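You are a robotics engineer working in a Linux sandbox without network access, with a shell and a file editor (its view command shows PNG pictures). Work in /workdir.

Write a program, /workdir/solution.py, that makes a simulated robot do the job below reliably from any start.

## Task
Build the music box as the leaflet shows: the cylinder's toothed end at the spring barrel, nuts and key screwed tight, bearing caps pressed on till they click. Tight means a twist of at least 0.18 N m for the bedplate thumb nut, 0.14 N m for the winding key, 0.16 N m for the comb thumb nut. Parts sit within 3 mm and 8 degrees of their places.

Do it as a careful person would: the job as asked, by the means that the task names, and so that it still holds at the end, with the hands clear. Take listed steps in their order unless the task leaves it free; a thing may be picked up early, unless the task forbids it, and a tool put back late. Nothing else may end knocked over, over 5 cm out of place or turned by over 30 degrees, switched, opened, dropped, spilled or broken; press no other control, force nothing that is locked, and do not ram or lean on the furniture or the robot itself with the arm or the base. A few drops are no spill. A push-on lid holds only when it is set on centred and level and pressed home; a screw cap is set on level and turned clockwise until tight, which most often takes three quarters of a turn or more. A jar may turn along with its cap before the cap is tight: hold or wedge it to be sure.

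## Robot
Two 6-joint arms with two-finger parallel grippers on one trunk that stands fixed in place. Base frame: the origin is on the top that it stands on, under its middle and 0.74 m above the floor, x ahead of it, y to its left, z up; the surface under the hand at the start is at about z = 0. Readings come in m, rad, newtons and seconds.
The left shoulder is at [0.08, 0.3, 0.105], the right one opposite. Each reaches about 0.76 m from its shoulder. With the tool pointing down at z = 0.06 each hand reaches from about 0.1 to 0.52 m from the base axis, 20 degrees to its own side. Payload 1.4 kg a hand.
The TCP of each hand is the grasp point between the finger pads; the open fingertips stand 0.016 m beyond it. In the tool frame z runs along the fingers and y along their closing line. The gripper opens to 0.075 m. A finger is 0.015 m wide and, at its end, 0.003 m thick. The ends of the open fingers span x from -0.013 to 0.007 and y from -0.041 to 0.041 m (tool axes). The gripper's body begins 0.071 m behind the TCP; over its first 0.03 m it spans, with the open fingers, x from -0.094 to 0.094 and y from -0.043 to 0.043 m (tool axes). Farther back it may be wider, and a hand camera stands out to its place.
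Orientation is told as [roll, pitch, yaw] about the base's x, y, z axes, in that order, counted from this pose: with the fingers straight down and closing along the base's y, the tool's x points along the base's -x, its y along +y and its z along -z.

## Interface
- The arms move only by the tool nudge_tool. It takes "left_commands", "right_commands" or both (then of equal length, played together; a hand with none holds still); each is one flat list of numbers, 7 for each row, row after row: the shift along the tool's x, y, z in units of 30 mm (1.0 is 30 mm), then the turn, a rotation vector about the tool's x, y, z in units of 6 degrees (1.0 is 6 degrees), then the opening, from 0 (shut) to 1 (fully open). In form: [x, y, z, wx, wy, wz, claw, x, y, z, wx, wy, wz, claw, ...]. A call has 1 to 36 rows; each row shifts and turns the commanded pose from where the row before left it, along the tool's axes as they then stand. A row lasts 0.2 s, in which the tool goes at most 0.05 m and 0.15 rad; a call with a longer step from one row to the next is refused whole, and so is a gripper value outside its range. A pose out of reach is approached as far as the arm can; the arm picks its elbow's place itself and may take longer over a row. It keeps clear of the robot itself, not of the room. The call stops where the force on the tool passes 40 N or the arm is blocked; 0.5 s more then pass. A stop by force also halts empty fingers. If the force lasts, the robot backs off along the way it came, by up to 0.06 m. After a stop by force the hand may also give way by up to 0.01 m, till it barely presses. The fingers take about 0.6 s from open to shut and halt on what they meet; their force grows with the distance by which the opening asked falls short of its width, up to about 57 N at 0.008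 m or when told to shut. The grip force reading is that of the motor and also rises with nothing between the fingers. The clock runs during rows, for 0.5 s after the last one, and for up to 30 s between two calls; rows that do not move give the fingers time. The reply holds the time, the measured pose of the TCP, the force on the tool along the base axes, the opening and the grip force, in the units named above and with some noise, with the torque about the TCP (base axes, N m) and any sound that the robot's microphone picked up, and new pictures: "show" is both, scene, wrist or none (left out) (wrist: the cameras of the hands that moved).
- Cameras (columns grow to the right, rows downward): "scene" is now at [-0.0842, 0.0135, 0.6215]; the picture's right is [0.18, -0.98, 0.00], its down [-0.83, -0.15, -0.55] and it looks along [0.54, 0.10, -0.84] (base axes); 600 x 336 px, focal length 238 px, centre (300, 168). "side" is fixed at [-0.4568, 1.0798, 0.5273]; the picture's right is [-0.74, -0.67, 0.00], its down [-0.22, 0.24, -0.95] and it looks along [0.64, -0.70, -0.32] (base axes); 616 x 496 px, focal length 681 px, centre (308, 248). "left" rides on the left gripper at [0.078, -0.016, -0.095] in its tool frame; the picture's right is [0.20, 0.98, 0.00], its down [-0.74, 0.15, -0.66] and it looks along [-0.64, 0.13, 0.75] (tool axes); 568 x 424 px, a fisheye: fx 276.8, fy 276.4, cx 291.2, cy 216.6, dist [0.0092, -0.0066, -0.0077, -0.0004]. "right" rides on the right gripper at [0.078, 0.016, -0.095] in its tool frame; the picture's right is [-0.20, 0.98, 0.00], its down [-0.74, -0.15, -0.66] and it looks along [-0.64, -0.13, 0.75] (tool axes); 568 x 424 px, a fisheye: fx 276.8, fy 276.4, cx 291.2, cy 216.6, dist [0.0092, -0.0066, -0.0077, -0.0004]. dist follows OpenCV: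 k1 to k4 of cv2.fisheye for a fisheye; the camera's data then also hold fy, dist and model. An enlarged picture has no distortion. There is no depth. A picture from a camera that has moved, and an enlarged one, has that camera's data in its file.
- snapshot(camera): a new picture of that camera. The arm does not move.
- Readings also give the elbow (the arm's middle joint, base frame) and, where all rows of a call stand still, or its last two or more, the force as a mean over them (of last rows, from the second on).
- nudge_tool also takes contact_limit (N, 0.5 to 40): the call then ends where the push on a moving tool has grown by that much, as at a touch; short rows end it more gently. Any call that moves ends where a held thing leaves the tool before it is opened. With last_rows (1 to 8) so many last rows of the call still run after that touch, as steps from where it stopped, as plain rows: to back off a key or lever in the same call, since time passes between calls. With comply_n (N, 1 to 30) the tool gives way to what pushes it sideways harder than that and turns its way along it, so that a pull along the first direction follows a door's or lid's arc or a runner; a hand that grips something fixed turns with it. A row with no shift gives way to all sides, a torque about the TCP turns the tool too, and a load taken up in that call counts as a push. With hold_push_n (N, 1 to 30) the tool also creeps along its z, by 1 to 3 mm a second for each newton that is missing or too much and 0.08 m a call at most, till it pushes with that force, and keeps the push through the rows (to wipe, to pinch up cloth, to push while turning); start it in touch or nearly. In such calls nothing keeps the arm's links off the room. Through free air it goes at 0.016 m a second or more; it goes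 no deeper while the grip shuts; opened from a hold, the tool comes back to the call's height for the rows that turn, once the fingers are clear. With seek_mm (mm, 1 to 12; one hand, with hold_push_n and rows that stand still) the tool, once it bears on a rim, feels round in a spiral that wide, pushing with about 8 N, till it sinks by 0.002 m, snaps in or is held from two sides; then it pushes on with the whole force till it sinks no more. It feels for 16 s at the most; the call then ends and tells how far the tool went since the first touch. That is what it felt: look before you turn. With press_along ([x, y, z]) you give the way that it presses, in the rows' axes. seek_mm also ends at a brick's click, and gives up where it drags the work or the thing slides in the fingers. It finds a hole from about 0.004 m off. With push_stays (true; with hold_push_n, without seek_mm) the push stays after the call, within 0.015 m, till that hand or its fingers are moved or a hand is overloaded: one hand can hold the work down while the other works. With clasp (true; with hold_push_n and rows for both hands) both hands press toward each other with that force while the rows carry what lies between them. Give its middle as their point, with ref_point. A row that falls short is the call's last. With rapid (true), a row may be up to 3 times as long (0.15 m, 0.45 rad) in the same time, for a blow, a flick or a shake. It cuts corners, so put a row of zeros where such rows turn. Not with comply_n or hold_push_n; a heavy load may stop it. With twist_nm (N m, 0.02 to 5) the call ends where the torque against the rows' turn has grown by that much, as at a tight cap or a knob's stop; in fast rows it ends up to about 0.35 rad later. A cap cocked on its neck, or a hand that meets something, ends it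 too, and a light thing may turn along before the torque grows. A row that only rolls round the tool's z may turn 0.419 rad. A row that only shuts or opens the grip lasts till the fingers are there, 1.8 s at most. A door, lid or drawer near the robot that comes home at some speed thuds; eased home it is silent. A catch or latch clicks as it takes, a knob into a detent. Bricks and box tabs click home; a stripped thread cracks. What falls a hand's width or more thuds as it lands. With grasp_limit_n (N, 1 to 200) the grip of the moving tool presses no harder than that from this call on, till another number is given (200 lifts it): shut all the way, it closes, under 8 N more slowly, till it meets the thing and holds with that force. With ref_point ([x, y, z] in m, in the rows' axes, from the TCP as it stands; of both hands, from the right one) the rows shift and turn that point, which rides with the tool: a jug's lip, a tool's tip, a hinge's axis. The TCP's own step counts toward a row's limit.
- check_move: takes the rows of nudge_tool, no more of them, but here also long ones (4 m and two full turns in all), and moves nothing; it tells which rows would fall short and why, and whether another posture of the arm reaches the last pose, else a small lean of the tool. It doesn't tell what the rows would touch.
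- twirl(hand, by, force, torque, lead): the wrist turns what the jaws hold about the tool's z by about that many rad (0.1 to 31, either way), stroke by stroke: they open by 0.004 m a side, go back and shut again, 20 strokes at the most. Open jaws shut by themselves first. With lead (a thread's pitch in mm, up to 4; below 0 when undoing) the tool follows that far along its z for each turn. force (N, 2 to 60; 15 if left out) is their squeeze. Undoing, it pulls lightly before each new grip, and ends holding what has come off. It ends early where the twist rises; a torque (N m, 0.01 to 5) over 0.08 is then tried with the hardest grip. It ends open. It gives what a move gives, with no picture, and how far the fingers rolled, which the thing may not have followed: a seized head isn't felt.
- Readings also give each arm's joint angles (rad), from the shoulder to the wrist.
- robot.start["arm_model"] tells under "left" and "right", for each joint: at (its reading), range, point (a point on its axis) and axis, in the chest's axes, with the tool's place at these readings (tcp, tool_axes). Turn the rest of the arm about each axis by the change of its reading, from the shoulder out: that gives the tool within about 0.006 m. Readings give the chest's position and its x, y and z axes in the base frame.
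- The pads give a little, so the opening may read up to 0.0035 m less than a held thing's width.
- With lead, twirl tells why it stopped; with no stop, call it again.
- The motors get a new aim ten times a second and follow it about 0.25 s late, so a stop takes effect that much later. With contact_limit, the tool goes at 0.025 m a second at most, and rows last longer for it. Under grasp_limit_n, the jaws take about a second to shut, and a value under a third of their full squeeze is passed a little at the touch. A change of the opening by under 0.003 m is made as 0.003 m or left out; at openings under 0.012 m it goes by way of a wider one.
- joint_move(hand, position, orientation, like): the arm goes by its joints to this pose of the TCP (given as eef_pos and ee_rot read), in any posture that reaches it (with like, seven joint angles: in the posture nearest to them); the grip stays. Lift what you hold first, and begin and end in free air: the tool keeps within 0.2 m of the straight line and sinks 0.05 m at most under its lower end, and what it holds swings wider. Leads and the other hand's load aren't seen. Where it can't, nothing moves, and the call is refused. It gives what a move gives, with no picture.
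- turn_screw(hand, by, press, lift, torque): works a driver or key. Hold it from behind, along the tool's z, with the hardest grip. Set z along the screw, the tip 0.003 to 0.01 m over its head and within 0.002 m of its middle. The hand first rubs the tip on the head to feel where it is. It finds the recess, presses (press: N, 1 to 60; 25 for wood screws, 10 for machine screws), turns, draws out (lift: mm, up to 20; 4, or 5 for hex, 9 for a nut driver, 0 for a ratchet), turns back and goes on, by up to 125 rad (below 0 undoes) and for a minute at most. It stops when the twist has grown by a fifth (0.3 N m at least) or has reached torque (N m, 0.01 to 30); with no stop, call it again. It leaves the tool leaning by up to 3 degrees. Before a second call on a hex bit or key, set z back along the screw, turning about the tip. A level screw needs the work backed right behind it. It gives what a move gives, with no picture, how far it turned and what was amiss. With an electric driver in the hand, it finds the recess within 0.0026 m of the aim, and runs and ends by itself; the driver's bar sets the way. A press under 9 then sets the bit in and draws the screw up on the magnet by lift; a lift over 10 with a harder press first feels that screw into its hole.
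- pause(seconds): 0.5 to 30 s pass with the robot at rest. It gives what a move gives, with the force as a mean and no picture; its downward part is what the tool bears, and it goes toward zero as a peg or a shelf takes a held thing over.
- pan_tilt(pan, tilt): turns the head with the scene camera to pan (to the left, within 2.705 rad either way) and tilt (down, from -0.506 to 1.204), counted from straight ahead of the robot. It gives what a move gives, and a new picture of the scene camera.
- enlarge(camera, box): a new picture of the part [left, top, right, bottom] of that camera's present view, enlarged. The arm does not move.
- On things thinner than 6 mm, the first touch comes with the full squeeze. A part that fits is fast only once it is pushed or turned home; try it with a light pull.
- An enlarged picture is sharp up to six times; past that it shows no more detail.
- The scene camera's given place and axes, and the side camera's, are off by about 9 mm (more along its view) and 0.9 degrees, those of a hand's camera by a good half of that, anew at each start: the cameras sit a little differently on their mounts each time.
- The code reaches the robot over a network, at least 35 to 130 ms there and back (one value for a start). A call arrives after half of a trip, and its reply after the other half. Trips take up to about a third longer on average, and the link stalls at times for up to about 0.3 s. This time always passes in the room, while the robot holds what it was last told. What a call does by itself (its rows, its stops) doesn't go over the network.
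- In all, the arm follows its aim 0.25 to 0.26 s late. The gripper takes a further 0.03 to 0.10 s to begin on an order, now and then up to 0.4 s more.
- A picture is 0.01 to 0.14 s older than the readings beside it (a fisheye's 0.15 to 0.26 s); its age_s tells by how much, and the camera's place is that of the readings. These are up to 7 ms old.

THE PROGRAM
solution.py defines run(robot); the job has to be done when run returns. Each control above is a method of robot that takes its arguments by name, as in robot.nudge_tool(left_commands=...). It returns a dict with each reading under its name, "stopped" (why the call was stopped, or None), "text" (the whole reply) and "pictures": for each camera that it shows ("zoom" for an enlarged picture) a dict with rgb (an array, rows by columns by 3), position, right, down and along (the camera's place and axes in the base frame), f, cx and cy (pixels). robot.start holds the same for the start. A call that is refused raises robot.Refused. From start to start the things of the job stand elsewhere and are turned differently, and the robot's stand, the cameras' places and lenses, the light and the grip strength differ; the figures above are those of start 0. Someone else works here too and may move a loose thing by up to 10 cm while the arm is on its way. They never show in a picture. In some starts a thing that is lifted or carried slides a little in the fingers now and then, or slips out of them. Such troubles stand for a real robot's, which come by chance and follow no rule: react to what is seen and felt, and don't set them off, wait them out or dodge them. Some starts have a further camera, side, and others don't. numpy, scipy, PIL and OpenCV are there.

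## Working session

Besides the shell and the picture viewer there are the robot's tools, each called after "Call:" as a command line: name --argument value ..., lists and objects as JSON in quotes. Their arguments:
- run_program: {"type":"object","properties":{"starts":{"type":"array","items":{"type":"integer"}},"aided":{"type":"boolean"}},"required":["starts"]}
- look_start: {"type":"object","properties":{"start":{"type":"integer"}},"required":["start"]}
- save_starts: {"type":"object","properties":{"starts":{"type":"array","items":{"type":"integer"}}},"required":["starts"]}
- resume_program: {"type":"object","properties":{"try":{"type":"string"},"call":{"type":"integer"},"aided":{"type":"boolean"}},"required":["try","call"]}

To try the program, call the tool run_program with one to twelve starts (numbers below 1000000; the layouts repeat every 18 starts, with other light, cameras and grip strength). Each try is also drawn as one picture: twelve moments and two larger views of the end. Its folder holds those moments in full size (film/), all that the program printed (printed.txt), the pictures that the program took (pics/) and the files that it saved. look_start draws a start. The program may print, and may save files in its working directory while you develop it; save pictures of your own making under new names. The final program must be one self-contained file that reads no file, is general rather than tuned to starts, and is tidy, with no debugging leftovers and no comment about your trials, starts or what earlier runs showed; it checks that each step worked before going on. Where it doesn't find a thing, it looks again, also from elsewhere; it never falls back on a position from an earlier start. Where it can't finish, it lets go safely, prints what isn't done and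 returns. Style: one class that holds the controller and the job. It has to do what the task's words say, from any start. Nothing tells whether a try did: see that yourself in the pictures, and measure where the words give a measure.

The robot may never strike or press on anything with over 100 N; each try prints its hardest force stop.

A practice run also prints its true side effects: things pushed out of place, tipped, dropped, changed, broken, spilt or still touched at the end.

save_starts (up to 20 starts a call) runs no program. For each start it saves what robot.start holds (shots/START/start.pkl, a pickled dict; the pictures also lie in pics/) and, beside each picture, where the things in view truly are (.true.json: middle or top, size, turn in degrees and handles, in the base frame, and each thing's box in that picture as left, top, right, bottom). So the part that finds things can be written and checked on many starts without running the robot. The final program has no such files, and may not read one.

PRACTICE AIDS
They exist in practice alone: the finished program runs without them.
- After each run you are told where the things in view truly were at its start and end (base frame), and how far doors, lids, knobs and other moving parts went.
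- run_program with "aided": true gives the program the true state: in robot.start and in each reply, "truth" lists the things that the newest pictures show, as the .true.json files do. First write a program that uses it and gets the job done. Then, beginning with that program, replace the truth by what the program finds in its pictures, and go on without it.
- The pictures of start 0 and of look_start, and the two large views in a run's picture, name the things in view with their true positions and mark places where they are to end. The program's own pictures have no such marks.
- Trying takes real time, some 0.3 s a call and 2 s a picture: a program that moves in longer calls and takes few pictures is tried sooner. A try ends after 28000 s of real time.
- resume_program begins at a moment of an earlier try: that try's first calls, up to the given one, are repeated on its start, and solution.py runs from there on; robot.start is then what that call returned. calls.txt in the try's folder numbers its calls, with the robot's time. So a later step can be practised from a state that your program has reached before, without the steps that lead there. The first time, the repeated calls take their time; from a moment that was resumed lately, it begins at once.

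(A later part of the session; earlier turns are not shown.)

```bash
cd /workdir && cat src/60_see.py dev/harness.py dev/probe.py dev/x_e.py dev/x_a.py
```

```text
    # ------------------------------------------------------------------------------------------------ seeing

    def zoom(self, eye, point, grain=0.0002):
        """An enlarged view around a point of the room, with about grain metres to a pixel there."""
        view, seen = eye.view, apply(inv(self.camera(eye)), point)
        half = view.size / 2 if eye is self.head else np.full(2, view.size[0] / 2)
        half = half / np.clip(np.linalg.norm(seen) / grain / view.focus[0], 1.6, 6)
        middle = np.clip(project(view, seen), half, view.size - half)
        reply = self.call('enlarge', camera=eye.name, box=[float(v) for v in (*(middle - half), *(middle + half))])
        return make_view(reply['pictures']['zoom'])

    def cover(self, eye, thing):
        """The solids that may hide a thing from a camera, in that camera's frame."""
        back = inv(self.camera(eye))
        pieces = [placed(other.model, back @ self.place_of(other)) for other in self.things
                  if other is not thing and other.state != 'lost' and (other is not self.base or thing.state == 'loose')
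                  and np.linalg.norm(self.place_of(other)[:3, 3] - self.place_of(thing)[:3, 3])
                  < other.model.radius + thing.model.radius + 0.05]
        return join(*pieces).solids + self.robot_solids(eye)

    def robot_solids(self, eye):
        """The robot's hands and links, in a camera's frame. A hand's own fingers also spoil the edges in front of them."""
        back, solids = inv(self.camera(eye)), []
        for arm in self.arms.values():
            hand = placed(hand_model(round(self.width(arm) / MM)), back @ self.tool(arm)).solids
            joints = apply(back, forward(arm.name, arm.q)[1]) / MM
            links = [hull(np.vstack([a + LINK, b + LINK])).solids[0] for a, b in zip(joints[:3], joints[1:4])]
            if arm is eye:
                fingers = [apply(inv(self.mount(arm)), piece * MM) / MM for piece in hand_corners(self.width(arm) / MM)[:4]]
                hand, links = [hull(np.vstack([piece, 0.8 * piece])).solids[0] for piece in fingers] + hand[4:-1], links[:2]
            solids += hand + links
        return solids

    def search_fit(self, piece, view, seen, doubt, cover):
        """Fits a shape whose outline may lie many pixels from where it is expected."""
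        reach = 3 * pixel_doubt(visible_edges(piece, seen, view, cover), doubt)[1].max(initial=0)
        best = fit_pose(piece, [view], seen, doubt, cover, reaches=(7, 4, 3, 2))
        if reach < 7 or best.share > 0.85:
            return best
        twists = np.random.default_rng(0).multivariate_normal(np.zeros(6), doubt, min(int(reach), 24))
        slid = [slide_search(piece, nudged(seen, twist), view, min(reach, 40), cover) for twist in [np.zeros(6), *twists]]
        fits = [fit_pose(piece, [view], seen, doubt, cover, start, (8, 6, 4, 3, 2)) for _, start in sorted(slid, key=lambda s: -s[0])[:3]]
        return max([best, *fits], key=lambda fit: fit.share - 0.01 * fit.surprise ** 2)

    def measure(self, eye, thing, close=None, least=0.5):
        """Fits a thing (None: the fingers) in the camera's last picture, and in the enlarged one if that is given,
        and learns from it. False if it is not there."""
        seen, H = self.expect(eye, thing)
        piece = finger_edges(self.width(eye) / MM) if thing is None else thing.model
        cover = () if thing is None else self.cover(eye, thing)
        size = 0.04 if thing is None else thing.model.radius
        noise = spread([0.00015] * 3, [0.001 + 0.0002 / size] * 3)
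        noise[:3, :3] += np.outer(*[inv(seen)[:3, 3] * (0.001 + 0.00005 / size)] * 2)
        doubt = H @ self.doubt @ H.T + noise
        fit = self.search_fit(piece, eye.view, seen, doubt, cover)
        if close is not None:
            fit = fit_pose(piece, [eye.view, close], seen, doubt, cover, fit.pose, (9, 6, 4, 3, 2))
        if fit.share < least or fit.count < 20 or fit.surprise > 7:
            return False
        self.learn(eye, thing, fit, noise)
        return True

    def colours(self, eye, view):
        """The view's colours as they differ from the table's."""
        if view.tones is None:
            tones = np.log(cv2.GaussianBlur(np.asarray(view.rgb, np.float32), (0, 0), 0.7) + 4)
            view.tones = np.dstack([tones[..., 0] - tones[..., 1], tones[..., 2] - tones[..., 1], tones[..., 1]])
        if eye.name not in self.table_colour:
            points = apply(inv(self.camera(eye)), TABLE[30:110:2, 90:290:2].reshape(-1, 3))
            tones = pick_colours(view.tones, project(view, points[in_picture(view, points)]))
            self.table_colour[eye.name] = np.median(tones[np.argsort(tones @ [1, 0.3, 0])[:len(tones) // 3]], axis=0)
        return view.tones - np.float32(self.table_colour[eye.name])

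    def likeness(self, eye, view, colour):
        """How likely each pixel is to have this colour (None: the table's)."""
        if colour not in view.likeness:
            tones = self.colours(eye, view)
            bare = np.exp(-0.5 * np.square((tones - np.float32([0, 0, -0.1])) / np.float32([0.05, 0.07, 0.4])).sum(-1))
            if colour is None:
                view.likeness[colour] = bare / (bare + 0.03)
            else:
                middle, sigma = np.float32(COLOURS[colour])
                own = np.exp(-0.5 * np.square((tones - middle) / sigma).sum(-1))
                view.likeness[colour] = own / (own + 2 * bare + 0.01)
        return view.likeness[colour]

    def quality(self, eye, view, thing, fit, cover):
        """How well a fitted outline holds the thing's colour inside it, and no more of it outside."""
        edges = visible_edges(thing.model, fit.pose, view, cover)
        if edges.weight.sum() < 15:
            return 0.0
        step = edges.across * (1.5 + 0.0012 * np.linalg.norm(edges.gain, axis=1))[:, None]
        beyond = apply(inv(fit.pose), rays(view, edges.pixels + 1.5 * step))
        outer = edges.weight * ~hidden(thing.model.solids, beyond, inv(fit.pose)[:3, 3], 0)
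        likeness = self.likeness(eye, view, thing.colour)
        inside, outside = (outer @ pick_colours(likeness, edges.pixels + k * step) / (outer.sum() + 1e-9) for k in (-1, 1.5))
        whole = visible_edges(thing.model, fit.pose, view).weight.sum()
        return fit.share * np.sqrt(inside) * (1 - outside) ** 2 * min(1.0, 1.5 * edges.weight.sum() / whole)

    def spots(self, eye, view, thing, near):
        """Places on the table that show enough of the thing's colour and are not accounted for."""
        back = inv(self.camera(eye))
        size = np.prod(np.ptp(thing.model.points, axis=0)) ** (1 / 3)
        grid = TABLE + Z * min(0.015, np.ptp(apply(thing.rests[0], thing.model.points)[:, 2]) * 0.7)
        seen = apply(back, grid)
        amount = pick_colours(self.likeness(eye, view, thing.colour), project(view, seen)) * in_picture(view, seen, 2)
        amount = cv2.GaussianBlur(amount.astype(np.float32), (0, 0), 0.35 * size / 0.005)
        peaks = (amount == cv2.dilate(amount, np.ones((5, 5)))) & (amount > 0.1)
        if near is not None:
            peaks &= np.linalg.norm(TABLE[..., :2] - near[:2], axis=-1) < 0.14
        points = grid[peaks][np.argsort(-amount[peaks])]
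        points = points[np.min([np.linalg.norm(points - arm_foot(hand), axis=1) for hand in SIDE], axis=0) < 0.75]
        known = [placed(piece.model, back @ piece.place) for piece in self.world([thing])]
        return points[~hidden(join(*known).solids + self.robot_solids(eye), apply(back, points), np.zeros(3), 0.002)][:8]

    def try_spot(self, eye, view, thing, spot, rest):
        """The best fit of a thing that lies on the table at about spot, with its quality."""
        back, model = inv(self.camera(eye)), thing.model
        middle = apply(rest, model.middle) * [1, 1, 0]
        grain = np.linalg.norm(apply(back, spot)) / view.focus[0]
        blur = float(np.clip(round(max(0.0015, 0.02 * model.radius) / grain), 1, 4))
        fold = thing.fold if rest[2, 2] > 0.9 else 1
        count = int(2 * np.pi * model.radius / (3 * blur * grain * fold)) + 1 if fold else 1
        starts = [back @ pose(turn(Z * yaw), spot * [1, 1, 0]) @ shifted(rest, -middle)
                  for yaw in np.arange(count) * 2 * np.pi / max(fold, 1) / count]
        cover, best = self.robot_solids(eye), (0.0, None)
        cover = [s for s in cover if hidden([s], apply(back, spot)[None], np.zeros(3), model.radius)[0]]
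        slid = [slide_search(model, M, view, (0.006 + 0.25 * model.radius) / grain, cover, blur) for M in starts]
        for _, start in sorted(slid, key=lambda s: -s[0])[:3]:
            axes = adjoint(pose(rest[:3, :3].T))
            doubt = axes @ spread(0.005, 0.005, 0.003, 0.03, 0.03, 0.15) @ axes.T
            start = self.laid_down(inv(back) @ start, inv(back)[:3, 3], rest)
            fit = fit_pose(model, [view], back @ start, doubt, cover, reaches=(int(3 * blur) + 2, 4, 3, 2))
            best = max(best, (self.quality(eye, view, thing, fit, cover), fit), key=lambda b: b[0])
        return best

    @staticmethod
    def laid_down(M, eye, rest):
        """The pose in which a thing rests on the table on the line from eye through M."""
        R = M[:3, :3] @ rest[:3, :3].T
        sight = M[:3, 3] - eye
        return pose(turn(Z * np.arctan2(R[1, 0] - R[0, 1], R[0, 0] + R[1, 1])) @ rest[:3, :3],
                    eye + sight * (rest[2, 3] - eye[2]) / sight[2])

    def scan(self, eye, views, things, near=None, least=0.3):
        """Looks for lost things in views of one camera, the largest first, and notes those that are found."""
        for thing in sorted(things, key=lambda t: -t.model.radius):
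            found = [(*self.try_spot(eye, view, thing, spot, rest), view, spot, rest) for view in views
                     for spot in self.spots(eye, view, thing, near) for rest in thing.rests]
            rivals = [other for other in self.things if other.state == 'lost' and other.colour == thing.colour
                      and 0.5 < other.model.radius / thing.model.radius < 1]
            for quality, fit, view, spot, rest in sorted(found, key=lambda f: -f[0]):
                if quality < least:
                    break
                if all(self.try_spot(eye, view, other, spot, other.rests[0])[0] < quality for other in rivals):
                    C = self.camera(eye)
                    self.put(thing, self.laid_down(C @ fit.pose, C[:3, 3], rest), 0.03, 0.2)
                    self.learn(eye, thing, fit, spread([0.001] * 3, [0.01 + 0.001 / thing.model.radius] * 3))
                    thing.state, thing.quality = 'loose', quality
                    break

    def lost(self):
        return [thing for thing in self.things if thing.state == 'lost']

    def survey(self, swing):
        """Swings the arms aside and looks over the table with the head."""
        for arm in self.arms.values():
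            self.park(arm, swing)
        for pan in (0.35, -0.3, 1.0, -0.95):
            self.call('pan_tilt', pan=pan, tilt=0.95)
            self.scan(self.head, [self.head.view], [thing for thing in self.lost() if thing.model.radius > 0.1])
            foot = self.camera(self.head)[:3, 3] * [1, 1, 0]
            views = [self.zoom(self.head, foot + out * heading(pan), np.hypot(out, 0.62) / 700) for out in (0.3, 0.62)]
            seen = apply(inv(self.camera(self.head)), TABLE)
            bare = pick_colours(self.likeness(self.head, self.head.view, None), project(self.head.view, seen))
            self.table_map = np.maximum(self.table_map, bare * in_picture(self.head.view, seen))
            if self.base.state != 'lost':
                self.scan(self.head, views, self.lost())

    def viewpoints(self, arm, point, distances, leans=(-0.3, 0.0, 0.3, 0.55), margin=0.03, rise=0.3):
        """Reachable tool poses, with their joint readings, from which the hand's camera sees point above its fingers."""
        toward = np.arctan2(*(point - arm_foot(arm.name))[1::-1])
        poses = []
        for yaw, lean, far in itertools.product(toward + np.linspace(-1.8, 1.8, 13), leans, distances):
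            G = tool_pose(np.zeros(3), yaw, lean)
            poses.append(shifted(G, point - apply(G @ self.mount(arm), unit(np.array([0, -rise, 1])) * far)))
        poses, world = np.array(poses), self.world()
        joints = self.joints_for(arm, poses)
        return [(G, q) for G, q in zip(poses, joints) if comfort(arm.name, q) > 0.08 and self.room(arm, G, world) > margin]

    def calibrate(self, arm):
        """Looks at the base from several sides, until the arm's errors are known."""
        middle = apply(self.place_of(self.base), [0, 0, 0.03])
        options = self.viewpoints(arm, middle, (0.26, 0.32, 0.4), margin=0.045)
        for roll, pitch in ((0, 0.3), (-1.3, 0), (1.3, 0), (0, -0.3), (0.7, 0.55), (-0.7, 0.55)):
            def cost(option):
                G, q = option
                return abs(q[5] - roll) + abs(q[1:4].sum() - np.pi + pitch) + 8 * np.linalg.norm(G[:3, 3] - middle)
            self.travel(arm, options.pop(int(np.argmin([cost(option) for option in options])))[0], look=True)
            self.measure(arm, None, self.zoom(arm, apply(self.tool(arm), [0, 0, -0.01])) if roll == 0 else None, 0.7)
            self.measure(arm, self.base)



# ======== dev harness ========
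import pickle, sys, time, json, os
np.set_printoptions(precision=2, suppress=True, linewidth=200)
LOG = []; TXT = open('trace.txt', 'w'); NOW = Record(n=0, tag='', t0=time.time(), truth={})
def note(*a): print('[%d]' % NOW.n, *a, file=TXT, flush=True)
USUAL = ('clock', 'left_', 'right_', 'left joints', 'right joints', 'chest', 'head pan', 'truth')
def nm(t): return '%s#%d' % t.name if t else 'fingers'
class Dev(MusicBoxBuilder):
    def __init__(self, robot):
        pickle.dump(robot.start, open('start.pkl', 'wb')); super().__init__(robot)
    def call(self, name, **kw):
        t = time.time(); r = super().call(name, **kw); NOW.n += 1
        e = {a: b for a, b in r.items() if a not in ('pictures',)}
        e.update(name=name, tag=NOW.tag, kw={a: b for a, b in kw.items() if 'commands' not in a}, n=NOW.n, pics={}, real=time.time() - t,
                 rows=max([len(b) // 7 for a, b in kw.items() if 'commands' in a] + [0]))
        for c, p in r.get('pictures', {}).items():
            e['pics'][c] = {a: b for a, b in p.items() if a != 'rgb'}; e['pics'][c]['file'] = 'p%04d_%s.png' % (NOW.n, c)
            cv2.imwrite(e['pics'][c]['file'], p['rgb'][..., ::-1])
        if r.get('pictures'): self.snap(e)
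        e['tool'] = {h: self.tool(a) for h, a in self.arms.items()}; e['aim'] = {h: a.aim for h, a in self.arms.items()}
        if r.get('truth'): NOW.truth = r['truth']
        if name not in ('enlarge', 'snapshot'):
            for l in r['text'].split('\n'):
                if l.strip() and not l.startswith(USUAL) and 'picture' not in l: note('TEXT', l[:300])
        LOG.append(e); return r
    def snap(self, e):
        e['cam'] = {eye.name: self.camera(eye) for eye in (self.head, *self.arms.values())}
        e['mount'] = {h: self.mount(a) for h, a in self.arms.items()}
        e['things'] = {t.name: (t.state, self.place_of(t)) for t in self.things if t.state != 'lost'}
    def search_fit(self, *a):
        self._fit = super().search_fit(*a); return self._fit
    def learn(self, eye, thing, fit, noise):
        seen = self.expect(eye, thing)[0]; super().learn(eye, thing, fit, noise); self._fit = fit
        LOG[-1].setdefault('fits', []).append((eye.name, thing.name if thing else None, fit.pose, fit.share)); self.snap(LOG[-1])
        d = gap(seen, fit.pose); R = (self.camera(eye) @ seen)[:3, :3]
        note('  see', eye.name[0], nm(thing), '%.2f n%d s%.1f' % (fit.share, fit.count, getattr(fit, 'surprise', 0)), (np.r_[R @ d[:3], R @ d[3:]] * 1e3).round(1))
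    def measure(self, eye, thing, *a, **k):
        ok = super().measure(eye, thing, *a, **k)
        if not ok: note('  MISS', eye.name, nm(thing), 'share %.2f n %d' % (self._fit.share, self._fit.count))
        return ok
    def settle(self, arm, goal, *a, **k):
        n = NOW.n; r = super().settle(arm, goal, *a, **k); G = self.tool(arm)
        note('  settle %d calls %.1f' % (NOW.n - n, r), ((G[:3, 3] - goal[:3, 3]) * 1e3).round(1)); return r
    def choose(self, step):
        t = time.time(); thing, carries = super().choose(step)
        note('plan', nm(thing), '%.1fs' % (time.time() - t), *['%s lean %.0f -> %s;' % (c.arm.name, np.degrees(np.arccos(np.clip(-(c.goal @ c.grip.pose)[2, 2], -1, 1))), c.goal[:3, 3]) for c in carries]); return thing, carries
    def lower(self, arm, step, v):
        self._seat = v; self._held = (arm, nudged(arm.held.home, self.error(arm.held.name)), 'held'); seat = self.seat_pose(step, v); a = self.offset(arm, seat) * 1e3; r = super().lower(arm, step, v); note('lower', r, a.round(1), '->', (self.offset(arm, seat) * 1e3).round(1), self.force(arm)[:3]); return r
    def let_go(self, arm, *a, **k):
        step = next((x for x in self.steps if x.thing is arm.held), None)
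        if step and getattr(self, '_seat', None) is not None and arm.held and arm.held.state == 'fitted' and os.environ.get('X', '1'):
            self.play(arm, [], look=True); th = arm.held; keep = (th.host, th.home, th.state, self.errors.copy(), self.doubt.copy())
            th.host, th.home, th.state = self._held; self.believe(th.name, spread([1e-4] * 3, [1e-3] * 3)); self.sight(arm, step, self._seat); o = self.offset(arm, self.seat_pose(step, self._seat)); d = unit(self.middle(th) - self.camera(arm)[:3, 3])
            note('SEATED', th.kind, o * 1e3, 'sight', d, 'along %.2f' % (1e3 * (o[:2] @ d[:2]) / (d[:2] @ d[:2])))
            th.host, th.home, th.state, self.errors, self.doubt = keep; self._seat = None
        super().let_go(arm, *a, **k)
    def bear(self, arm, f, seat):
        r = super().bear(arm, f, seat); note('  bear %.0f: %.1f' % (f, r * 1e3), self.force(arm)[:3]); return r
    def sits(self, arm, step, *a):
        r = super().sits(arm, step, *a); th = step.thing; M = inv(self.place_of(th.host)) @ self.place_of(th); note('sits', r, ((M - step.seat)[:3, 3] * 1e3).round(2), (M[:2, 2] * 1e3).round(0)); return r
    def roll(self, arm, *a, **k):
        r = super().roll(arm, *a, **k)
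        if arm.opening == 0: note('  roll', r, 'tz %.2f' % self.twist(arm))
        return r
    def take(self, thing, c):
        r = super().take(thing, c); note('took', r, self.width(c.arm), self.force(c.arm)[:3]); return r
    def save(self, name=None):
        pickle.dump(LOG, open('log.pkl', 'wb'))
        if name:
            note('CHECKPOINT', name, 'clock', self.reading['clock'], 'real %.0f' % (time.time() - NOW.t0))
            d = {k: v for k, v in vars(self).items() if k not in ('robot', '_fit', 'reading')}
            keep = [(e, e.view) for e in (self.head, *self.arms.values())]
            for e, _ in keep: e.view = None
            pickle.dump(d, open('state_%d.pkl' % NOW.n, 'wb'))
            for e, v in keep: e.view = v
    @classmethod
    def resume(cls, robot, run, n):
        s = cls.__new__(cls); vars(s).update(pickle.load(open('/workdir/runs/%s/state_%d.pkl' % (run, n), 'rb'))); s.robot, s.reading = robot, robot.start; NOW.n = n; pickle.dump(robot.start, open('start.pkl', 'wb'))
        for old, fresh in zip(s.things, make_things()):
            vars(old).update({k: v for k, v in vars(fresh).items() if k not in ('state', 'home', 'host')})
        for old, fresh in zip(s.steps, make_steps()): vars(old).update({k: v for k, v in vars(fresh).items() if k not in ('thing', 'rise') or k not in vars(old)})
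        for a in s.arms.values(): vars(a).setdefault('push', 0.0)
        vars(s).setdefault('snapped', False); vars(s).setdefault('synced', None)
        return s
    def force(self, arm): return np.r_[self.reading[arm.name + '_wrist_force'], self.reading[arm.name + '_torque']]
def truth_pose(t, thing):
    R = turn(Z * np.radians(t['yaw'])) @ thing.rests[0][:3, :3]
    P = thing.model.points; return pose(R, np.array(t['centre']) - R @ ((P.min(0) + P.max(0)) / 2))
NAMES = {'spring barrel': 'barrel', 'pinned cylinder': 'cylinder', 'steel comb': 'comb', 'governor fan': 'fan', 'bedplate thumb nut': 'bedplate nut', 'winding key': 'key', 'bearing cap': 'cap', 'comb thumb nut': 'comb nut'}
def use_truth(s, truth, sig=0.002):
    for t in truth:
        th = next(x for x in s.things if x.kind == NAMES.get(t['name'], t['name']) and x.state == 'lost'); s.put(th, truth_pose(t, th), sig, 0.02)
def probe(s,arm,step,variant,extra=0.006,inc=0.003):
    seat=lambda: s.seat_pose(step,variant); off=lambda: s.offset(arm,seat())*1e3
    note('hover',off(),s.force(arm))
    q0=arm.q.copy(); e2=np.eye(6)[1]/s.lever(arm)
    for k in (0.003,0.006,0.009,0.012):
        s.drive(arm,[np.r_[arm.q[0],(q0+e2*k)[1],arm.q[2:]]],0.3,free=False); note(' J2',k,off(),s.force(arm))
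def descend(s,arm,step,variant,to,inc=0.003):
    seat=s.seat_pose(step,variant); off=lambda: s.offset(arm,seat)*1e3; z=off()[2]*MM; lat=off()*MM*[1,1,0,0,0,0]
    while z>to:
        z-=inc; s.drive(arm,[s.joints_for(arm,shifted(seat,lat[:3]+Z*z)@inv(s.in_hand(arm)))],0.3,free=False); note(' down %.1f'%(z*1e3),off(),s.force(arm))

def bring(s,step):
    for _ in range(4):
        thing,carries=s.choose(step); step.thing=thing; c=carries[0]; arm=c.arm
        ok=s.take(thing,c); note('took',ok,s.width(arm),s.force(arm))
        if ok and c.last: break
        if ok: s.set_down(c)
    v=s.best_seat(arm,step,c.grip.width); assert v is not None
    assert s.travel(arm,shifted(s.seat_pose(step,v),Z*(step.depth+0.01))@inv(s.in_hand(arm)),look=True)
    assert s.line_up(arm,step,v); s.cur=(arm,v,c); s.save('lined'); return arm,v
def tyaw(s,arm): return np.arctan2(*(-s.tool(arm)[1::-1,0]))
def creep(s,arm,th,yaw,end,inc,most,word):
    while yaw>end:
        yaw-=inc; q=s.joints_for(arm,s.turning_pose(th,yaw)); rate=(q-s.joints_for(arm,s.turning_pose(th,yaw+0.02)))/0.02
        s.drive(arm,[q],0.6,free=False); tau=(STIFFNESS*(q-arm.q))@rate
        note(' yaw %.2f lag %.0f tau %.2f tz %.2f'%(yaw,(tyaw(s,arm)-yaw)*1e3,tau,s.force(arm)[5]),[t['yaw'] for t in NOW.truth if word in t['name'] and t['centre'][2]>0.03])
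        if tau>most or 'crack' in s.reading['text']: return True
def run(robot):
    s = Dev.resume(robot,'030_start13',491)
    try:
        s.put(s.first('key'),s.place_of(s.first('key')),0.003,0.05)
        step=s.steps[12]
        for attempt in range(6):
            step.thing, carries = s.choose(step)
            assert s.take(step.thing, carries[0])
            if carries[0].last: break
            s.set_down(carries[0]); s.save('relay'); assert step.thing.state=='loose'
        note('inserted',s.insert(step,carries[0])); s.save('key')
    finally: s.save()
def run(robot):
    s = Dev(robot)
    try:
        for arm in s.arms.values(): s.resync(arm)
        old=pickle.load(open('/workdir/runs/012_start13/state_206.pkl','rb'))
        s.table_map=old['table_map']; B=pickle.load(open('/workdir/runs/012_start13/log.pkl','rb'))[-2]
        B=[e for e in pickle.load(open('/workdir/runs/012_start13/log.pkl','rb')) if 'things' in e][-1]['things']['base'][1]
        s.put(s.base,at(*(B[:2,3]/MM),6,np.arctan2(B[1,0],B[0,0])),0.01,0.02,level=(0.003,0.003))
        use_truth(s,json.load(open('/workdir/shots/13/pics/000_scene.true.json'))['things'])
        for h in ('right','left'):
            s.park(s.arms['left' if h=='right' else 'right']); s.calibrate(s.arms[h])
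            note('errors',*[s.error(h,k)*1e3 for k in ('joints','foot','mount')])
        s.save('calibrated')
        step=s.steps[0]; thing,carries=s.choose(step); step.thing=thing; c=carries[0]; arm=c.arm
        note('F',s.force(arm)); ok=s.take(thing,c); note('took',ok,s.width(arm),s.force(arm),s.place_of(thing)[2]*1e3,s.place_of(s.base)[:3,3]*1e3)
        s.save('took')
    finally: s.save()
```

```bash
cd /workdir && cat src/20_shapes.py src/30_vision.py src/35_models.py
```

```text
# ---------------------------------------------------------------------------------------------------- shapes
# A shape has convex solids, as rows of planes, and samples along its edges. A sample holds its place, its direction,
# the normals of its two faces, the radius of its rounding, its weights as an outline and as a crease, and how much
# brightness counts beside colour. A sample on a turned surface has no faces: it holds its place on the axis, the axis,
# the slope of the surface and the radius, and finds its own place for each view.


def shape(edges=(), solids=()):
    return Record(edges=np.vstack([np.zeros((0, 16)), *edges]), solids=list(solids))


def join(*pieces):
    return shape([piece.edges for piece in pieces], [solid for piece in pieces for solid in piece.solids])


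def placed(piece, M):
    edges, R, p = piece.edges.copy(), M[:3, :3], M[:3, 3]
    faced = edges[:, 6:9].any(1)
    edges[:, 0:3], edges[:, 3:6] = apply(M, edges[:, 0:3]), edges[:, 3:6] @ R.T
    edges[faced, 6:12] = (edges[faced, 6:12].reshape(-1, 3) @ R.T).reshape(-1, 6)
    return shape([edges], [np.c_[s[:, :3] @ R.T, s[:, 3] + s[:, :3] @ R.T @ p] for s in piece.solids])


def samples(points, along, face, other_face, rounding, outline, crease, luma=1.0):
    columns = [points * MM, along, face, other_face, np.multiply(rounding, MM), outline, crease, luma]
    return np.hstack([np.broadcast_to(c, (len(points), k)) for c, k in zip(columns, (3, 3, 3, 3, 1, 1, 1, 1))])


def hull(points):
    planes = np.unique(ConvexHull(np.array(points) * MM).equations.round(6), axis=0)
    return shape(solids=[planes * [1, 1, 1, -1]])


def line(start, end, face, other_face, outline=1.0, crease=0.0, rounding=0.0, count=6):
    start, end = np.array(start, float), np.array(end, float)
    points = start + np.outer((np.arange(count) + 0.5) / count, end - start)
    return shape([samples(points, unit(end - start), unit(np.array(face)), unit(np.array(other_face)),
                          rounding, outline, crease)])


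def box(low, high, counts=(0, 0, 0), rounding=0.0, outline=1.0, crease=0.0, foot=1.0):
    low, high = np.array(low, float), np.array(high, float)
    middle, half = (low + high) / 2, (high - low) / 2 - rounding
    pieces = [shape(solids=[np.c_[np.vstack([AXES, -AXES]), (np.r_[high, -low] - 0.3 * rounding) * MM]])]
    for a, first, second in itertools.product(range(3), (1, -1), (1, -1)):
        face, other_face = first * AXES[(a + 1) % 3], second * AXES[(a + 2) % 3]
        centre, reach = middle + (face + other_face) * half, AXES[a] * half
        weight = outline * (foot if (face + other_face)[2] < 0 else 1.0)
        if counts[a]:
            pieces.append(line(centre - reach, centre + reach, face, other_face, weight, crease, rounding, counts[a]))
    return join(*pieces)


def rim(radius, z, count=24, rounding=0.0, outline=1.0, crease=1.0, up=1, hole=False):
    """The round edge of a face that looks up or down."""
    out = np.array([heading(a) for a in (np.arange(count) + 0.5) * 2 * np.pi / count])
    side = -1 if hole else 1
    points = out * (radius - side * rounding) + Z * (z - up * rounding)
    return shape([samples(points, np.cross(Z, out), Z * up, out * side, rounding, outline, crease)])


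def lathe(*profile):
    """The round edges of a turned part. Its profile runs from the underside out, up and in again; each point is a
    radius, a height, and, for an edge, its weights as an outline and as a crease."""
    edges = []
    for before, (radius, z, outline, crease), after in zip(profile, profile[1:], profile[2:]):
        count = int(8.5 + 2 * radius)
        out = np.array([heading(a) for a in (np.arange(count) + 0.5) * 2 * np.pi / count])
        faces = [unit(out * (b[1] - a[1]) - Z * (b[0] - a[0])) for a, b in ((before, (radius, z)), ((radius, z), after))]
        if outline or crease:
            edges.append(samples(out * radius + Z * z, np.cross(Z, out), *faces, 0, outline, crease))
    return shape(edges)


def turned(profile, count=4, outline=1.0, luma=1.0):
    """A convex solid of revolution about z from its (radius, z) profile, listed upward."""
    edges = []
    for ((r0, z0), (r1, z1)), side in itertools.product(zip(profile, profile[1:]), (1, -1)):
        share = (np.arange(count) + 0.5) / max(count, 1)
        edges.append(samples(np.outer(z0 + (z1 - z0) * share, Z), Z, 0, [(r0 - r1) / (z1 - z0), side, 0],
                             (r0 + (r1 - r0) * share)[:, None], outline, 0, luma))
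    ring = [heading(a) for a in np.arange(10) * np.pi / 5]
    return shape(edges, hull([r * out + Z * z for r, z in profile for out in ring]).solids)


def rod(radius, z0, z1, count=4, outline=1.0, luma=1.0):
    return turned([(radius, z0), (radius, z1)], count, outline, luma)


def outline_of(piece, eye):
    """Where the samples lie as seen from eye, their directions, their outward normals and their weights."""
    E = piece.edges
    points, along, face, other_face = E[:, 0:3].copy(), E[:, 3:6].copy(), E[:, 6:9], E[:, 9:12]
    sight = eye - points
    view = unit(sight)
    front, other_front = (face * view).sum(1) > 0, (other_face * view).sum(1) > 0
    across = np.cross(along, view)
    normal = unit(across) * np.where(((face + other_face) * across).sum(1) < 0, -1, 1)[:, None]
    crease = front & other_front
    normal[crease] = unit(face + other_face)[crease]
    weight = np.where(crease, E[:, 14], E[:, 13]) * (front | other_front) * (np.linalg.norm(across, axis=1) > 0.2)
    smooth = ~face.any(1)
    points[~smooth] += normal[~smooth] * E[~smooth, 12:13]
    axis, slope, side, radius = along[smooth], E[smooth, 9], E[smooth, 10], E[smooth, 12]
    rise = (sight[smooth] * axis).sum(1)
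    flat = sight[smooth] - axis * rise[:, None]
    cosine = (radius - slope * rise) / (np.linalg.norm(flat, axis=1) + 1e-9)
    sine = side * np.sqrt(1 - np.clip(cosine, -1, 1) ** 2)
    out = unit(flat) * cosine[:, None] + np.cross(axis, unit(flat)) * sine[:, None]
    points[smooth] += out * radius[:, None]
    normal[smooth] = unit(out + axis * slope[:, None])
    along[smooth] = unit(np.cross(normal[smooth], eye - points[smooth]))
    weight[smooth] = E[smooth, 13] * (np.abs(cosine) < 0.995)
    return points, along, normal, weight


def hidden(solids, points, eye, margin):
    """Which points have a solid, grown by margin, between them and the eye."""
    out, sight = np.zeros(len(points), bool), eye - points
    for solid in solids:
        rate = sight @ solid[:, :3].T
        share = (solid[:, 3] + margin - points @ solid[:, :3].T) / np.where(np.abs(rate) < 1e-12, 1e-12, rate)
        out |= np.where(rate < 0, share, 0).max(1).clip(0, None) < np.where(rate < 0, 1, share).min(1).clip(None, 1)
    return out


def clearance(solids, points):
    """About how far each point lies outside the solids."""
    out = np.full(points.shape[:-1], 1.0)
    for solid in solids:
        out = np.minimum(out, (points @ solid[:, :3].T - solid[:, 3]).max(-1))
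    return out


# ---------------------------------------------------------------------------------------------------- pictures


def camera_pose(picture):
    U, _, V = np.linalg.svd(np.c_[picture['right'], picture['down'], picture['along']])
    return pose(U @ V, picture['position'])


def make_view(picture):
    lab = cv2.cvtColor(np.asarray(picture['rgb'], np.float32) / 255, cv2.COLOR_RGB2Lab)
    return Record(rgb=picture['rgb'], lab=cv2.GaussianBlur(lab * np.float32([1, 1.5, 1]), (0, 0), 0.8),
                  focus=np.array([picture['f'], picture.get('fy', picture['f'])]),
                  centre=np.array([picture['cx'], picture['cy']]), size=np.array(lab.shape[1::-1]),
                  bend=picture['dist'] if picture.get('model') == 'fisheye' else None, slopes={},
                  tones=None, likeness={})


def fisheye_gain(view, angle):
    return np.polyval([*view.bend[::-1], 1.0], angle * angle)


def project(view, points):
    """Pixels of points that are given in the camera's frame."""
    if view.bend is None:
        return view.centre + view.focus * points[..., :2] / np.maximum(points[..., 2:], 1e-6)
    radius = np.linalg.norm(points[..., :2], axis=-1, keepdims=True) + 1e-12
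    angle = np.arctan2(radius, points[..., 2:])
    return view.centre + view.focus * points[..., :2] * angle * fisheye_gain(view, angle) / radius


def rays(view, pixels):
    flat = (pixels - view.centre) / view.focus
    radius = np.linalg.norm(flat, axis=-1, keepdims=True) + 1e-12
    angle = np.arctan(radius) if view.bend is None else radius
    for _ in range(0 if view.bend is None else 6):
        angle = radius / fisheye_gain(view, angle)
    return np.concatenate([flat / radius * np.sin(angle), np.cos(angle)], -1)


def in_picture(view, points, border=5):
    pixels = project(view, points)
    inside = (pixels > border).all(-1) & (pixels < view.size - border).all(-1) & (points[..., 2] > 0.02)
    return inside if view.bend is None else inside & (np.linalg.norm(pixels - view.centre, axis=-1) < 275 - border)


def visible_edges(piece, M, view, cover=()):
    """The samples that show of a shape at M; M and the covering solids are given in the camera's frame."""
    eye = inv(M)[:3, 3]
    points, along, normal, weight = outline_of(piece, eye)
    keep = np.flatnonzero((weight > 0) & in_picture(view, apply(M, points)))
    keep = keep[~hidden(piece.solids, points[keep], eye, -0.0003)]
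    keep = keep[~hidden(cover, apply(M, points[keep]), np.zeros(3), 0.001)]
    seen = apply(M, points[keep])
    pixels = project(view, seen)
    rate = np.stack([(project(view, seen + M[:3, k] * 1e-5) - pixels) * 1e5 for k in range(3)], -1)
    across = unit(np.einsum('nij,nj->ni', rate, along[keep]))[:, ::-1] * [-1, 1]
    gain = np.einsum('ni,nij->nj', across, rate)
    sign = np.where((gain * normal[keep]).sum(1) < 0, -1, 1)[:, None]
    return Record(index=keep, points=points[keep], pixels=pixels, across=across * sign, gain=gain * sign,
                  weight=weight[keep], luma=piece.edges[keep, 15])


def pick_colours(image, pixels):
    flat = (pixels.reshape(len(pixels), -1, 2) - 0.5).clip(-1e4, 1e4).astype(np.float32)
    values = cv2.remap(image, flat, None, cv2.INTER_LINEAR, borderMode=cv2.BORDER_REPLICATE)
    return values.reshape(pixels.shape[:-1] + image.shape[2:])


def match_edges(view, edges, reach, likely=0.0, leeway=1e3):
    """How far across each sample the picture has an edge, within reach pixels, and how clear that edge is.
    Edges count for less the more they lie beyond leeway from the likely offset."""
    steps = np.arange(-reach - 2, reach + 3)
    along = edges.across[:, ::-1] * [1, -1]
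    strips = pick_colours(view.lab, edges.pixels[:, None, None] + edges.across[:, None, None] * steps[:, None]
                          + along[:, None, None] * np.array([-1.5, 0, 1.5])[:, None, None])
    strips[..., 0] *= edges.luma[:, None, None]
    mean = strips.mean(1)
    slope = np.linalg.norm(mean[:, 2:] - mean[:, :-2], axis=-1) / 2
    grain = np.linalg.norm(strips[:, 2, 2:-2] - strips[:, 0, 2:-2], axis=-1) / 3
    middle = slope[:, 1:-1]
    peaks = (middle >= slope[:, :-2]) & (middle > slope[:, 2:]) & (middle > 1.5 * grain) & (middle > 0.7)
    clear = peaks * middle / (middle + 4) * np.exp(-0.5 * ((steps[2:-2, None] - likely) / leeway).T ** 4)
    best, row = (clear * np.exp(-0.5 * (steps[2:-2] / (0.9 * reach)) ** 2)).argmax(1), np.arange(len(clear))
    before, peak, after = slope[row, best], slope[row, best + 1], slope[row, best + 2]
    fine = np.clip(0.5 * (before - after) / np.minimum(before - 2 * peak + after, -1e-6), -0.5, 0.5)
    return steps[2:-2][best] + fine, clear[row, best]


def pixel_doubt(edges, doubt):
    """How each sample moves across the picture for a twist of the shape, and how far it may be off."""
    J = np.c_[edges.gain, np.cross(edges.points, edges.gain)]
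    return J, np.sqrt(np.einsum('ni,ij,nj->n', J, doubt, J))


def fit_pose(piece, views, expected, doubt, cover=(), start=None, reaches=(10, 6, 4, 3, 2, 2)):
    """Fits a shape's pose in the camera's frame to its edges in the views, of which the last is the finest;
    doubt is the covariance of expected."""
    M, prior = expected if start is None else start, np.linalg.inv(doubt)
    for widest in reaches:
        found, away, step = [], gap(expected, M), np.zeros(6)
        for view in views:
            edges, reach = visible_edges(piece, M, view, cover), widest if view is views[-1] else 2
            if len(edges.weight):
                J, sigma = pixel_doubt(edges, doubt)
                found.append(np.c_[J, *match_edges(view, edges, reach, -J @ away, 3 * sigma + 1), edges.weight, reach + 0 * sigma])
        if not found:
            return Record(pose=M, share=0.0, count=0.0, surprise=0.0)
        J, (offset, clear, weight, reach) = np.vstack(found)[:, :6], np.vstack(found)[:, 6:].T
        for scale in (1.0, 0.6, 0.4, 0.3):
            trust = weight * clear / (1 + ((offset - J @ step) / np.maximum(scale * reach, 0.6)) ** 2) ** 2
            trust /= np.maximum(1.0, reach / 3) ** 2
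            information = J.T @ (J * trust[:, None])
            step = np.linalg.solve(information + prior, J.T @ (trust * offset) - prior @ away)
        M, left = nudged(M, step), offset - J @ step
    share = (weight * (clear > 0.15) * (np.abs(left) < 1.2)).sum() / weight.sum()
    return Record(pose=M, share=share, count=weight.sum(), surprise=np.sqrt((away + step) @ prior @ (away + step)),
                  information=information, pull=J.T @ (trust * left))


def edge_strengths(view, blur):
    """For eight directions, how much of an edge each pixel is."""
    if blur not in view.slopes:
        soft = cv2.GaussianBlur(view.lab, (0, 0), blur)
        dx, dy = (cv2.Sobel(soft, -1, *order, scale=blur / 8) for order in ((1, 0), (0, 1)))
        xx, xy, yy = (dx * dx).sum(-1), (dx * dy).sum(-1), (dy * dy).sum(-1)
        slopes = np.array([np.sqrt(np.abs(c * c * xx + 2 * c * s * xy + s * s * yy), dtype=np.float32)
                           for c, s, _ in map(heading, np.arange(8) * np.pi / 8)])
        slopes = np.maximum(slopes - np.roll(slopes, 4, 0), 0)
        view.slopes[blur] = slopes / (slopes + 4)
    return view.slopes[blur]


def slide_search(piece, M, view, reach, cover=(), blur=2.0):
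    """Slides the outline over the picture by up to reach pixels; gives the best score and the pose that goes with it."""
    edges = visible_edges(piece, M, view, cover)
    if len(edges.weight) < 4:
        return 0.0, M
    steps = np.arange(-int(reach / blur), int(reach / blur) + 1) * blur
    way = np.round(np.arctan2(edges.across[:, 1], edges.across[:, 0]) * 8 / np.pi).astype(int) % 8
    u, v = ((edges.pixels[:, k, None] + steps).astype(int).clip(0, view.size[k] - 1) for k in (0, 1))
    score = np.einsum('n,nij->ij', edges.weight / edges.weight.sum(),
                      edge_strengths(view, blur)[way[:, None, None], v[:, :, None], u[:, None, :]])
    row, column = np.unravel_index(score.argmax(), score.shape)
    middle = apply(M, edges.points.mean(0))
    aim = rays(view, project(view, middle) + [steps[column], steps[row]])
    return score[row, column], pose(turn(np.cross(unit(middle), aim))) @ M


# ---------------------------------------------------------------------------------------------------- models
# Each part is drawn as it sits in the box: x to the right, y away from the robot, z up from its underside.


def stud(x, y, radius, z0, z1, count=8):
    return placed(join(rod(radius, z0, z1 - 1.2, count, luma=0.1), rim(radius - 0.5, z1, 10, 0.5, crease=0)), at(x, y))


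def base_shape(long=144.2, wide=94.2, top=23.0, edge=4.0, stud_y=-57.0, stud_r=3.1, stud_top=42.3, left=-62.0, middle=0.0,
               right=56.0, post_y=67.0, post_r=5.75, shoulder=69.0, pin_r=2.45, pin_top=97.5):
    post = join(rod(post_r, top, shoulder - 1, 10), rim(post_r, shoulder, 12, 1.0, crease=0),
                rod(pin_r, shoulder, pin_top - 1.5, 8, luma=0.3), rim(pin_r, pin_top, 6, 1.5, crease=0))
    return join(box((-long, -wide, 0), (long, wide, top), (60, 40, 3), edge, foot=0.3),
                *[stud(x, stud_y, stud_r, top, stud_top) for x in (-100, 100)],
                *[placed(post, at(x, post_y)) for x in (left, middle, right)])


def bedplate_shape(wide=53.0, top=5.0, hole_y=-37.0, hole_r=3.7, block_x=50.0, block_near=-48.1, block_far=-26.0,
                   block_top=27.9, stud_x=37.0, stud_r=2.5, stud_top=51.9, arbor_x=-101.0, arbor_y=27.0, arbor_r=3.5,
                   thread_r=3.0, arbor_top=42.0, post_x=66.0, post_y=13.0, post_thick=4.9, post_wide=14.0, post_top=45.0,
                   slot=4.8, floor=25.2, pocket_x=101.0, pocket_y=27.0, pocket_out=14.5, pocket_in=11.7, pocket_top=13.0):
    faint = dict(rounding=0.6, outline=0.5, crease=0.2, foot=0.3)
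    post = join(box((-post_thick, -post_wide, top), (post_thick, post_wide, floor), (2, 5, 5), **faint),
                *[box((-post_thick, y0, floor), (post_thick, y1, post_top), (3, 3, 5), **faint)
                  for y0, y1 in ((-post_wide, -slot), (slot, post_wide))])
    wall = box((pocket_in, -pocket_out, top), (pocket_out, pocket_out, pocket_top), (0, 7, 0), 0.3, 0.5, 0.2, 0.3)
    return join(box((-126, -wide, 0), (126, wide, top), (60, 26, 0), crease=1, foot=0),
                box((-block_x, block_near, top), (block_x, block_far, block_top), (20, 6, 5), **faint),
                *[placed(rim(hole_r, top, 14, hole=True), at(100 * side, hole_y)) for side in (-1, 1)],
                *[stud(stud_x * side, hole_y, stud_r, block_top, stud_top) for side in (-1, 1)],
                *[placed(post, at(post_x * side, post_y)) for side in (-1, 1)],
                placed(rod(arbor_r, top, 29, 5, 0.5), at(arbor_x, arbor_y)), stud(arbor_x, arbor_y, thread_r, 29, arbor_top, 5),
                *[placed(wall, at(pocket_x, pocket_y, 0, k * np.pi / 2)) for k in range(4)])


def nut_shape(radius=11.53, neck=7.0, hole=2.75, under=7.0, top=18.0, bevel=0.6, mouth=0.6, rib=0.35, foot=0.5):
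    return join(lathe((0, 0), (neck - foot, 0, 0.5, 0), (neck, foot, 0.5, 0), (neck, under, 0, 0), (radius - bevel, under, 0.7, 0),
                      (radius, under + bevel, 0.7, 0), (radius, top - bevel, 1, 0.4), (radius - bevel, top, 1, 0.7),
                      (hole + mouth, top, 1, 0.4), (hole, top - mouth, 1, 0.7), (hole, 0)),
                rod(radius + rib, under + bevel, top - bevel, 4, 0.5), rod(neck, foot, under, 4, 0.7))


def cylinder_shape(drum=15.0, gear_r=19.5, gear_in=-50.0, gear_out=-56.0, disc_r=18.5, disc_in=50.0, disc_out=56.0,
                   collar_r=7.0, collar=59.5, axle_r=4.0, end=70.4):
    wheels = [join(rod(r, z0, z1, 1, 0.5), rim(r, z1, 24, 0.4, weight, weight), rim(r, z0, 24, 0.4, weight, weight, -1))
              for r, z0, z1, weight in ((gear_r, gear_out, gear_in, 0.4), (disc_r, disc_in, disc_out, 1.0))]
    axle = join(rod(collar_r, disc_out, collar, 2), rim(collar_r, collar, 12, 0.3, crease=0.3), rod(axle_r, collar, end, 4),
                rim(axle_r, end, 12, 0.5, crease=0))
    return placed(join(rod(drum, gear_in, disc_in, 30, 0.6), *wheels, axle, placed(axle, pose(DOWN))), pose(turn(Y * np.pi / 2)))


def cap_shape(thick=8.3, long=17.25, top=14.85, waist=6.0, edge=2.0, skirt_thick=8.65, skirt_long=17.35, hem=1.6):
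    return join(box((-thick, -long, waist), (thick, long, top), (8, 14, 4), edge, foot=0.5),
                box((-skirt_thick, -skirt_long, 0), (skirt_thick, skirt_long, waist), (8, 14, 5), hem))


def comb_shape(long=50.0, near=-11.0, far=11.0, top=12.0, hole_x=37.0, hole=3.1, teeth_x=48.5, tips=33.0, teeth_top=2.0):
    return join(box((-long, near, 0), (long, far, top), (30, 8, 2), 0.4, crease=0.7, foot=0.15),
                box((-teeth_x, far, 0), (teeth_x, tips, teeth_top), (16, 5, 0), 0, 0.3, 0, 0),
                *[placed(rim(hole, top, 16, hole=True), at(hole_x * side)) for side in (-1, 1)])


def governor_shape(half=11.0, top=30.0, pin=2.0, pin_top=47.3, edge=1.2):
    return join(box((-half, -half, 0), (half, half, top), (12, 12, 12), edge, crease=0.3, foot=0.5),
                rod(pin, top, pin_top - pin, 8), rim(pin, pin_top, 10, 0.9 * pin, crease=0))


def barrel_shape(radius=22.03, top=24.0, hole=4.03, bevel=0.6, mouth=0.6, foot=0.4):
    return join(lathe((0, 0), (radius - foot, 0, 0.4, 0), (radius, foot, 0.4, 0), (radius, top - bevel, 1, 0.4),
                      (radius - bevel, top, 1, 0.4), (hole + mouth, top, 1, 0.4), (hole, top - mouth, 1, 1), (hole, 0)),
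                rod(radius, foot, top - bevel, 6))


def fan_shape(hub=6.5, top=14.0, hole=2.35, span=20.0, thick=1.0, tall=7.0, level=7.0, bevel=0.6, mouth=0.6, edge=0.3):
    blade = box((hub - 1, -thick, level - tall), (span, thick, level + tall), (10, 0, 8), edge)
    return join(lathe((0, 0), (hub - 0.4, 0, 0.5, 0), (hub, 0.4, 0.5, 0), (hub, top - bevel, 1, 0.7), (hub - bevel, top, 1, 0.3),
                      (hole + mouth, top, 1, 0.3), (hole, top - mouth, 1, 1), (hole, 0)),
                rod(hub, 0.4, top - bevel, 5), blade, placed(blade, at(yaw=np.pi)))


def key_shape(hub=7.08, neck=13.8, crown=24.0, hole=3.3, root=5.3, span=21.0, thick=2.2, under=12.0, top=27.9, edge=1.7,
              bevel=0.5, cone=1.55, waist=15.3):
    wing = box((root, -thick, under), (span, thick, top), (10, 0, 10), edge)
    edges = lathe((hole, neck), (hole, bevel, 1, 1), (hole + bevel, 0, 1, 0.3), (hub - bevel, 0, 1, 0.5), (hub, bevel, 1, 0.5),
                  (hub, neck - bevel, 0.5, 0.5), (hub - cone, neck, 0, 0), (hub, waist, 0.5, 0.5),
                  (hub, crown - cone, 1, 1), (hub - cone, crown, 1, 1), (0, crown))
    return join(edges, rod(hub, bevel, crown - cone, 10), wing, placed(wing, at(yaw=np.pi)))


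def bell_shape(radius, lip=2.0, knob=7.0, top=26.0, hole=2.78, root=16.0):
    angles = np.linspace(0, np.arccos(knob / radius), 7)
    dome = list(zip(radius * np.cos(angles), lip + (root - lip) * np.sin(angles) / np.sin(angles[-1])))
    return join(turned(dome, 2, 0.4), rim(radius, 0, 40, 0.5, 0.4, 0, -1), rod(knob, root, top, 4, 0.6),
                lathe((radius, root), (knob, root, 0, 1.5), (knob, top, 2, 2), (hole, top, 1, 1), (hole, 0)))


def finger_edges(width):
    """The edges of both fingers as the hand's camera sees them, in the tool's frame."""
    pieces = []
    for side in (1, -1):
        outer = [(x, side * (width / 2 + y), z) for x, y, z in ((7, 3.2, 15), (7.14, 7.84, -11.1), (7.37, 24, -50))]
        inner = [(x, side * (width / 2 - 0.39 + (16 - z) * 0.0536), z)
                 for x, z in ((-2.05, 15), (-16.8, 2.5), (-43.3, -28), (7, 14), (7.37, -40))]
        pieces += [line(a, b, X, (0, side, 0.3), count=16) for a, b in zip(outer, outer[1:])]
        pieces += [line(a, b, -side * Y, Z - X, count=12) for a, b in zip(inner[:2], inner[1:3])]
        pieces += [line(*inner[3:], X, -side * Y, crease=0.2, count=16),
                   line((7, side * (width / 2 + 0.6), 16), (7, side * (width / 2 + 1.8), 16), X, Z, 2.0, count=2)]
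    return join(*pieces)


def hand_corners(width):
    """The corners of the hand's convex pieces in the tool's frame: fingertips, fingers, body and camera."""
    levels = [(16, -3, 3.2), (3, -17, 5.7), (-11, -29, 7.9), (-36, -55, 18), (-55, -94, 27), (-71, -94, 35)]
    rings = {side: [[(x, side * (width / 2 + y), z) for x in (back, 7.2) for y in (0, thick)] for z, back, thick in levels]
             for side in (1, -1)}
    pieces = [sum(rings[side][a:b], []) for a, b in ((0, 3), (2, 4), (3, 6)) for side in (1, -1)]
    pieces.append(list(itertools.product((-115, 10), (-50, 50), (-71, -110))))
    pieces.append(list(itertools.product((-90, 0), (-45, 45), (-110, -200))))
    pieces.append([(x, y, z) for x, z in ((68, -118), (80, -92), (96, -100), (112, -122), (88, -144)) for y in (-32, 32)])
    return [np.array(piece, float) for piece in pieces]
```

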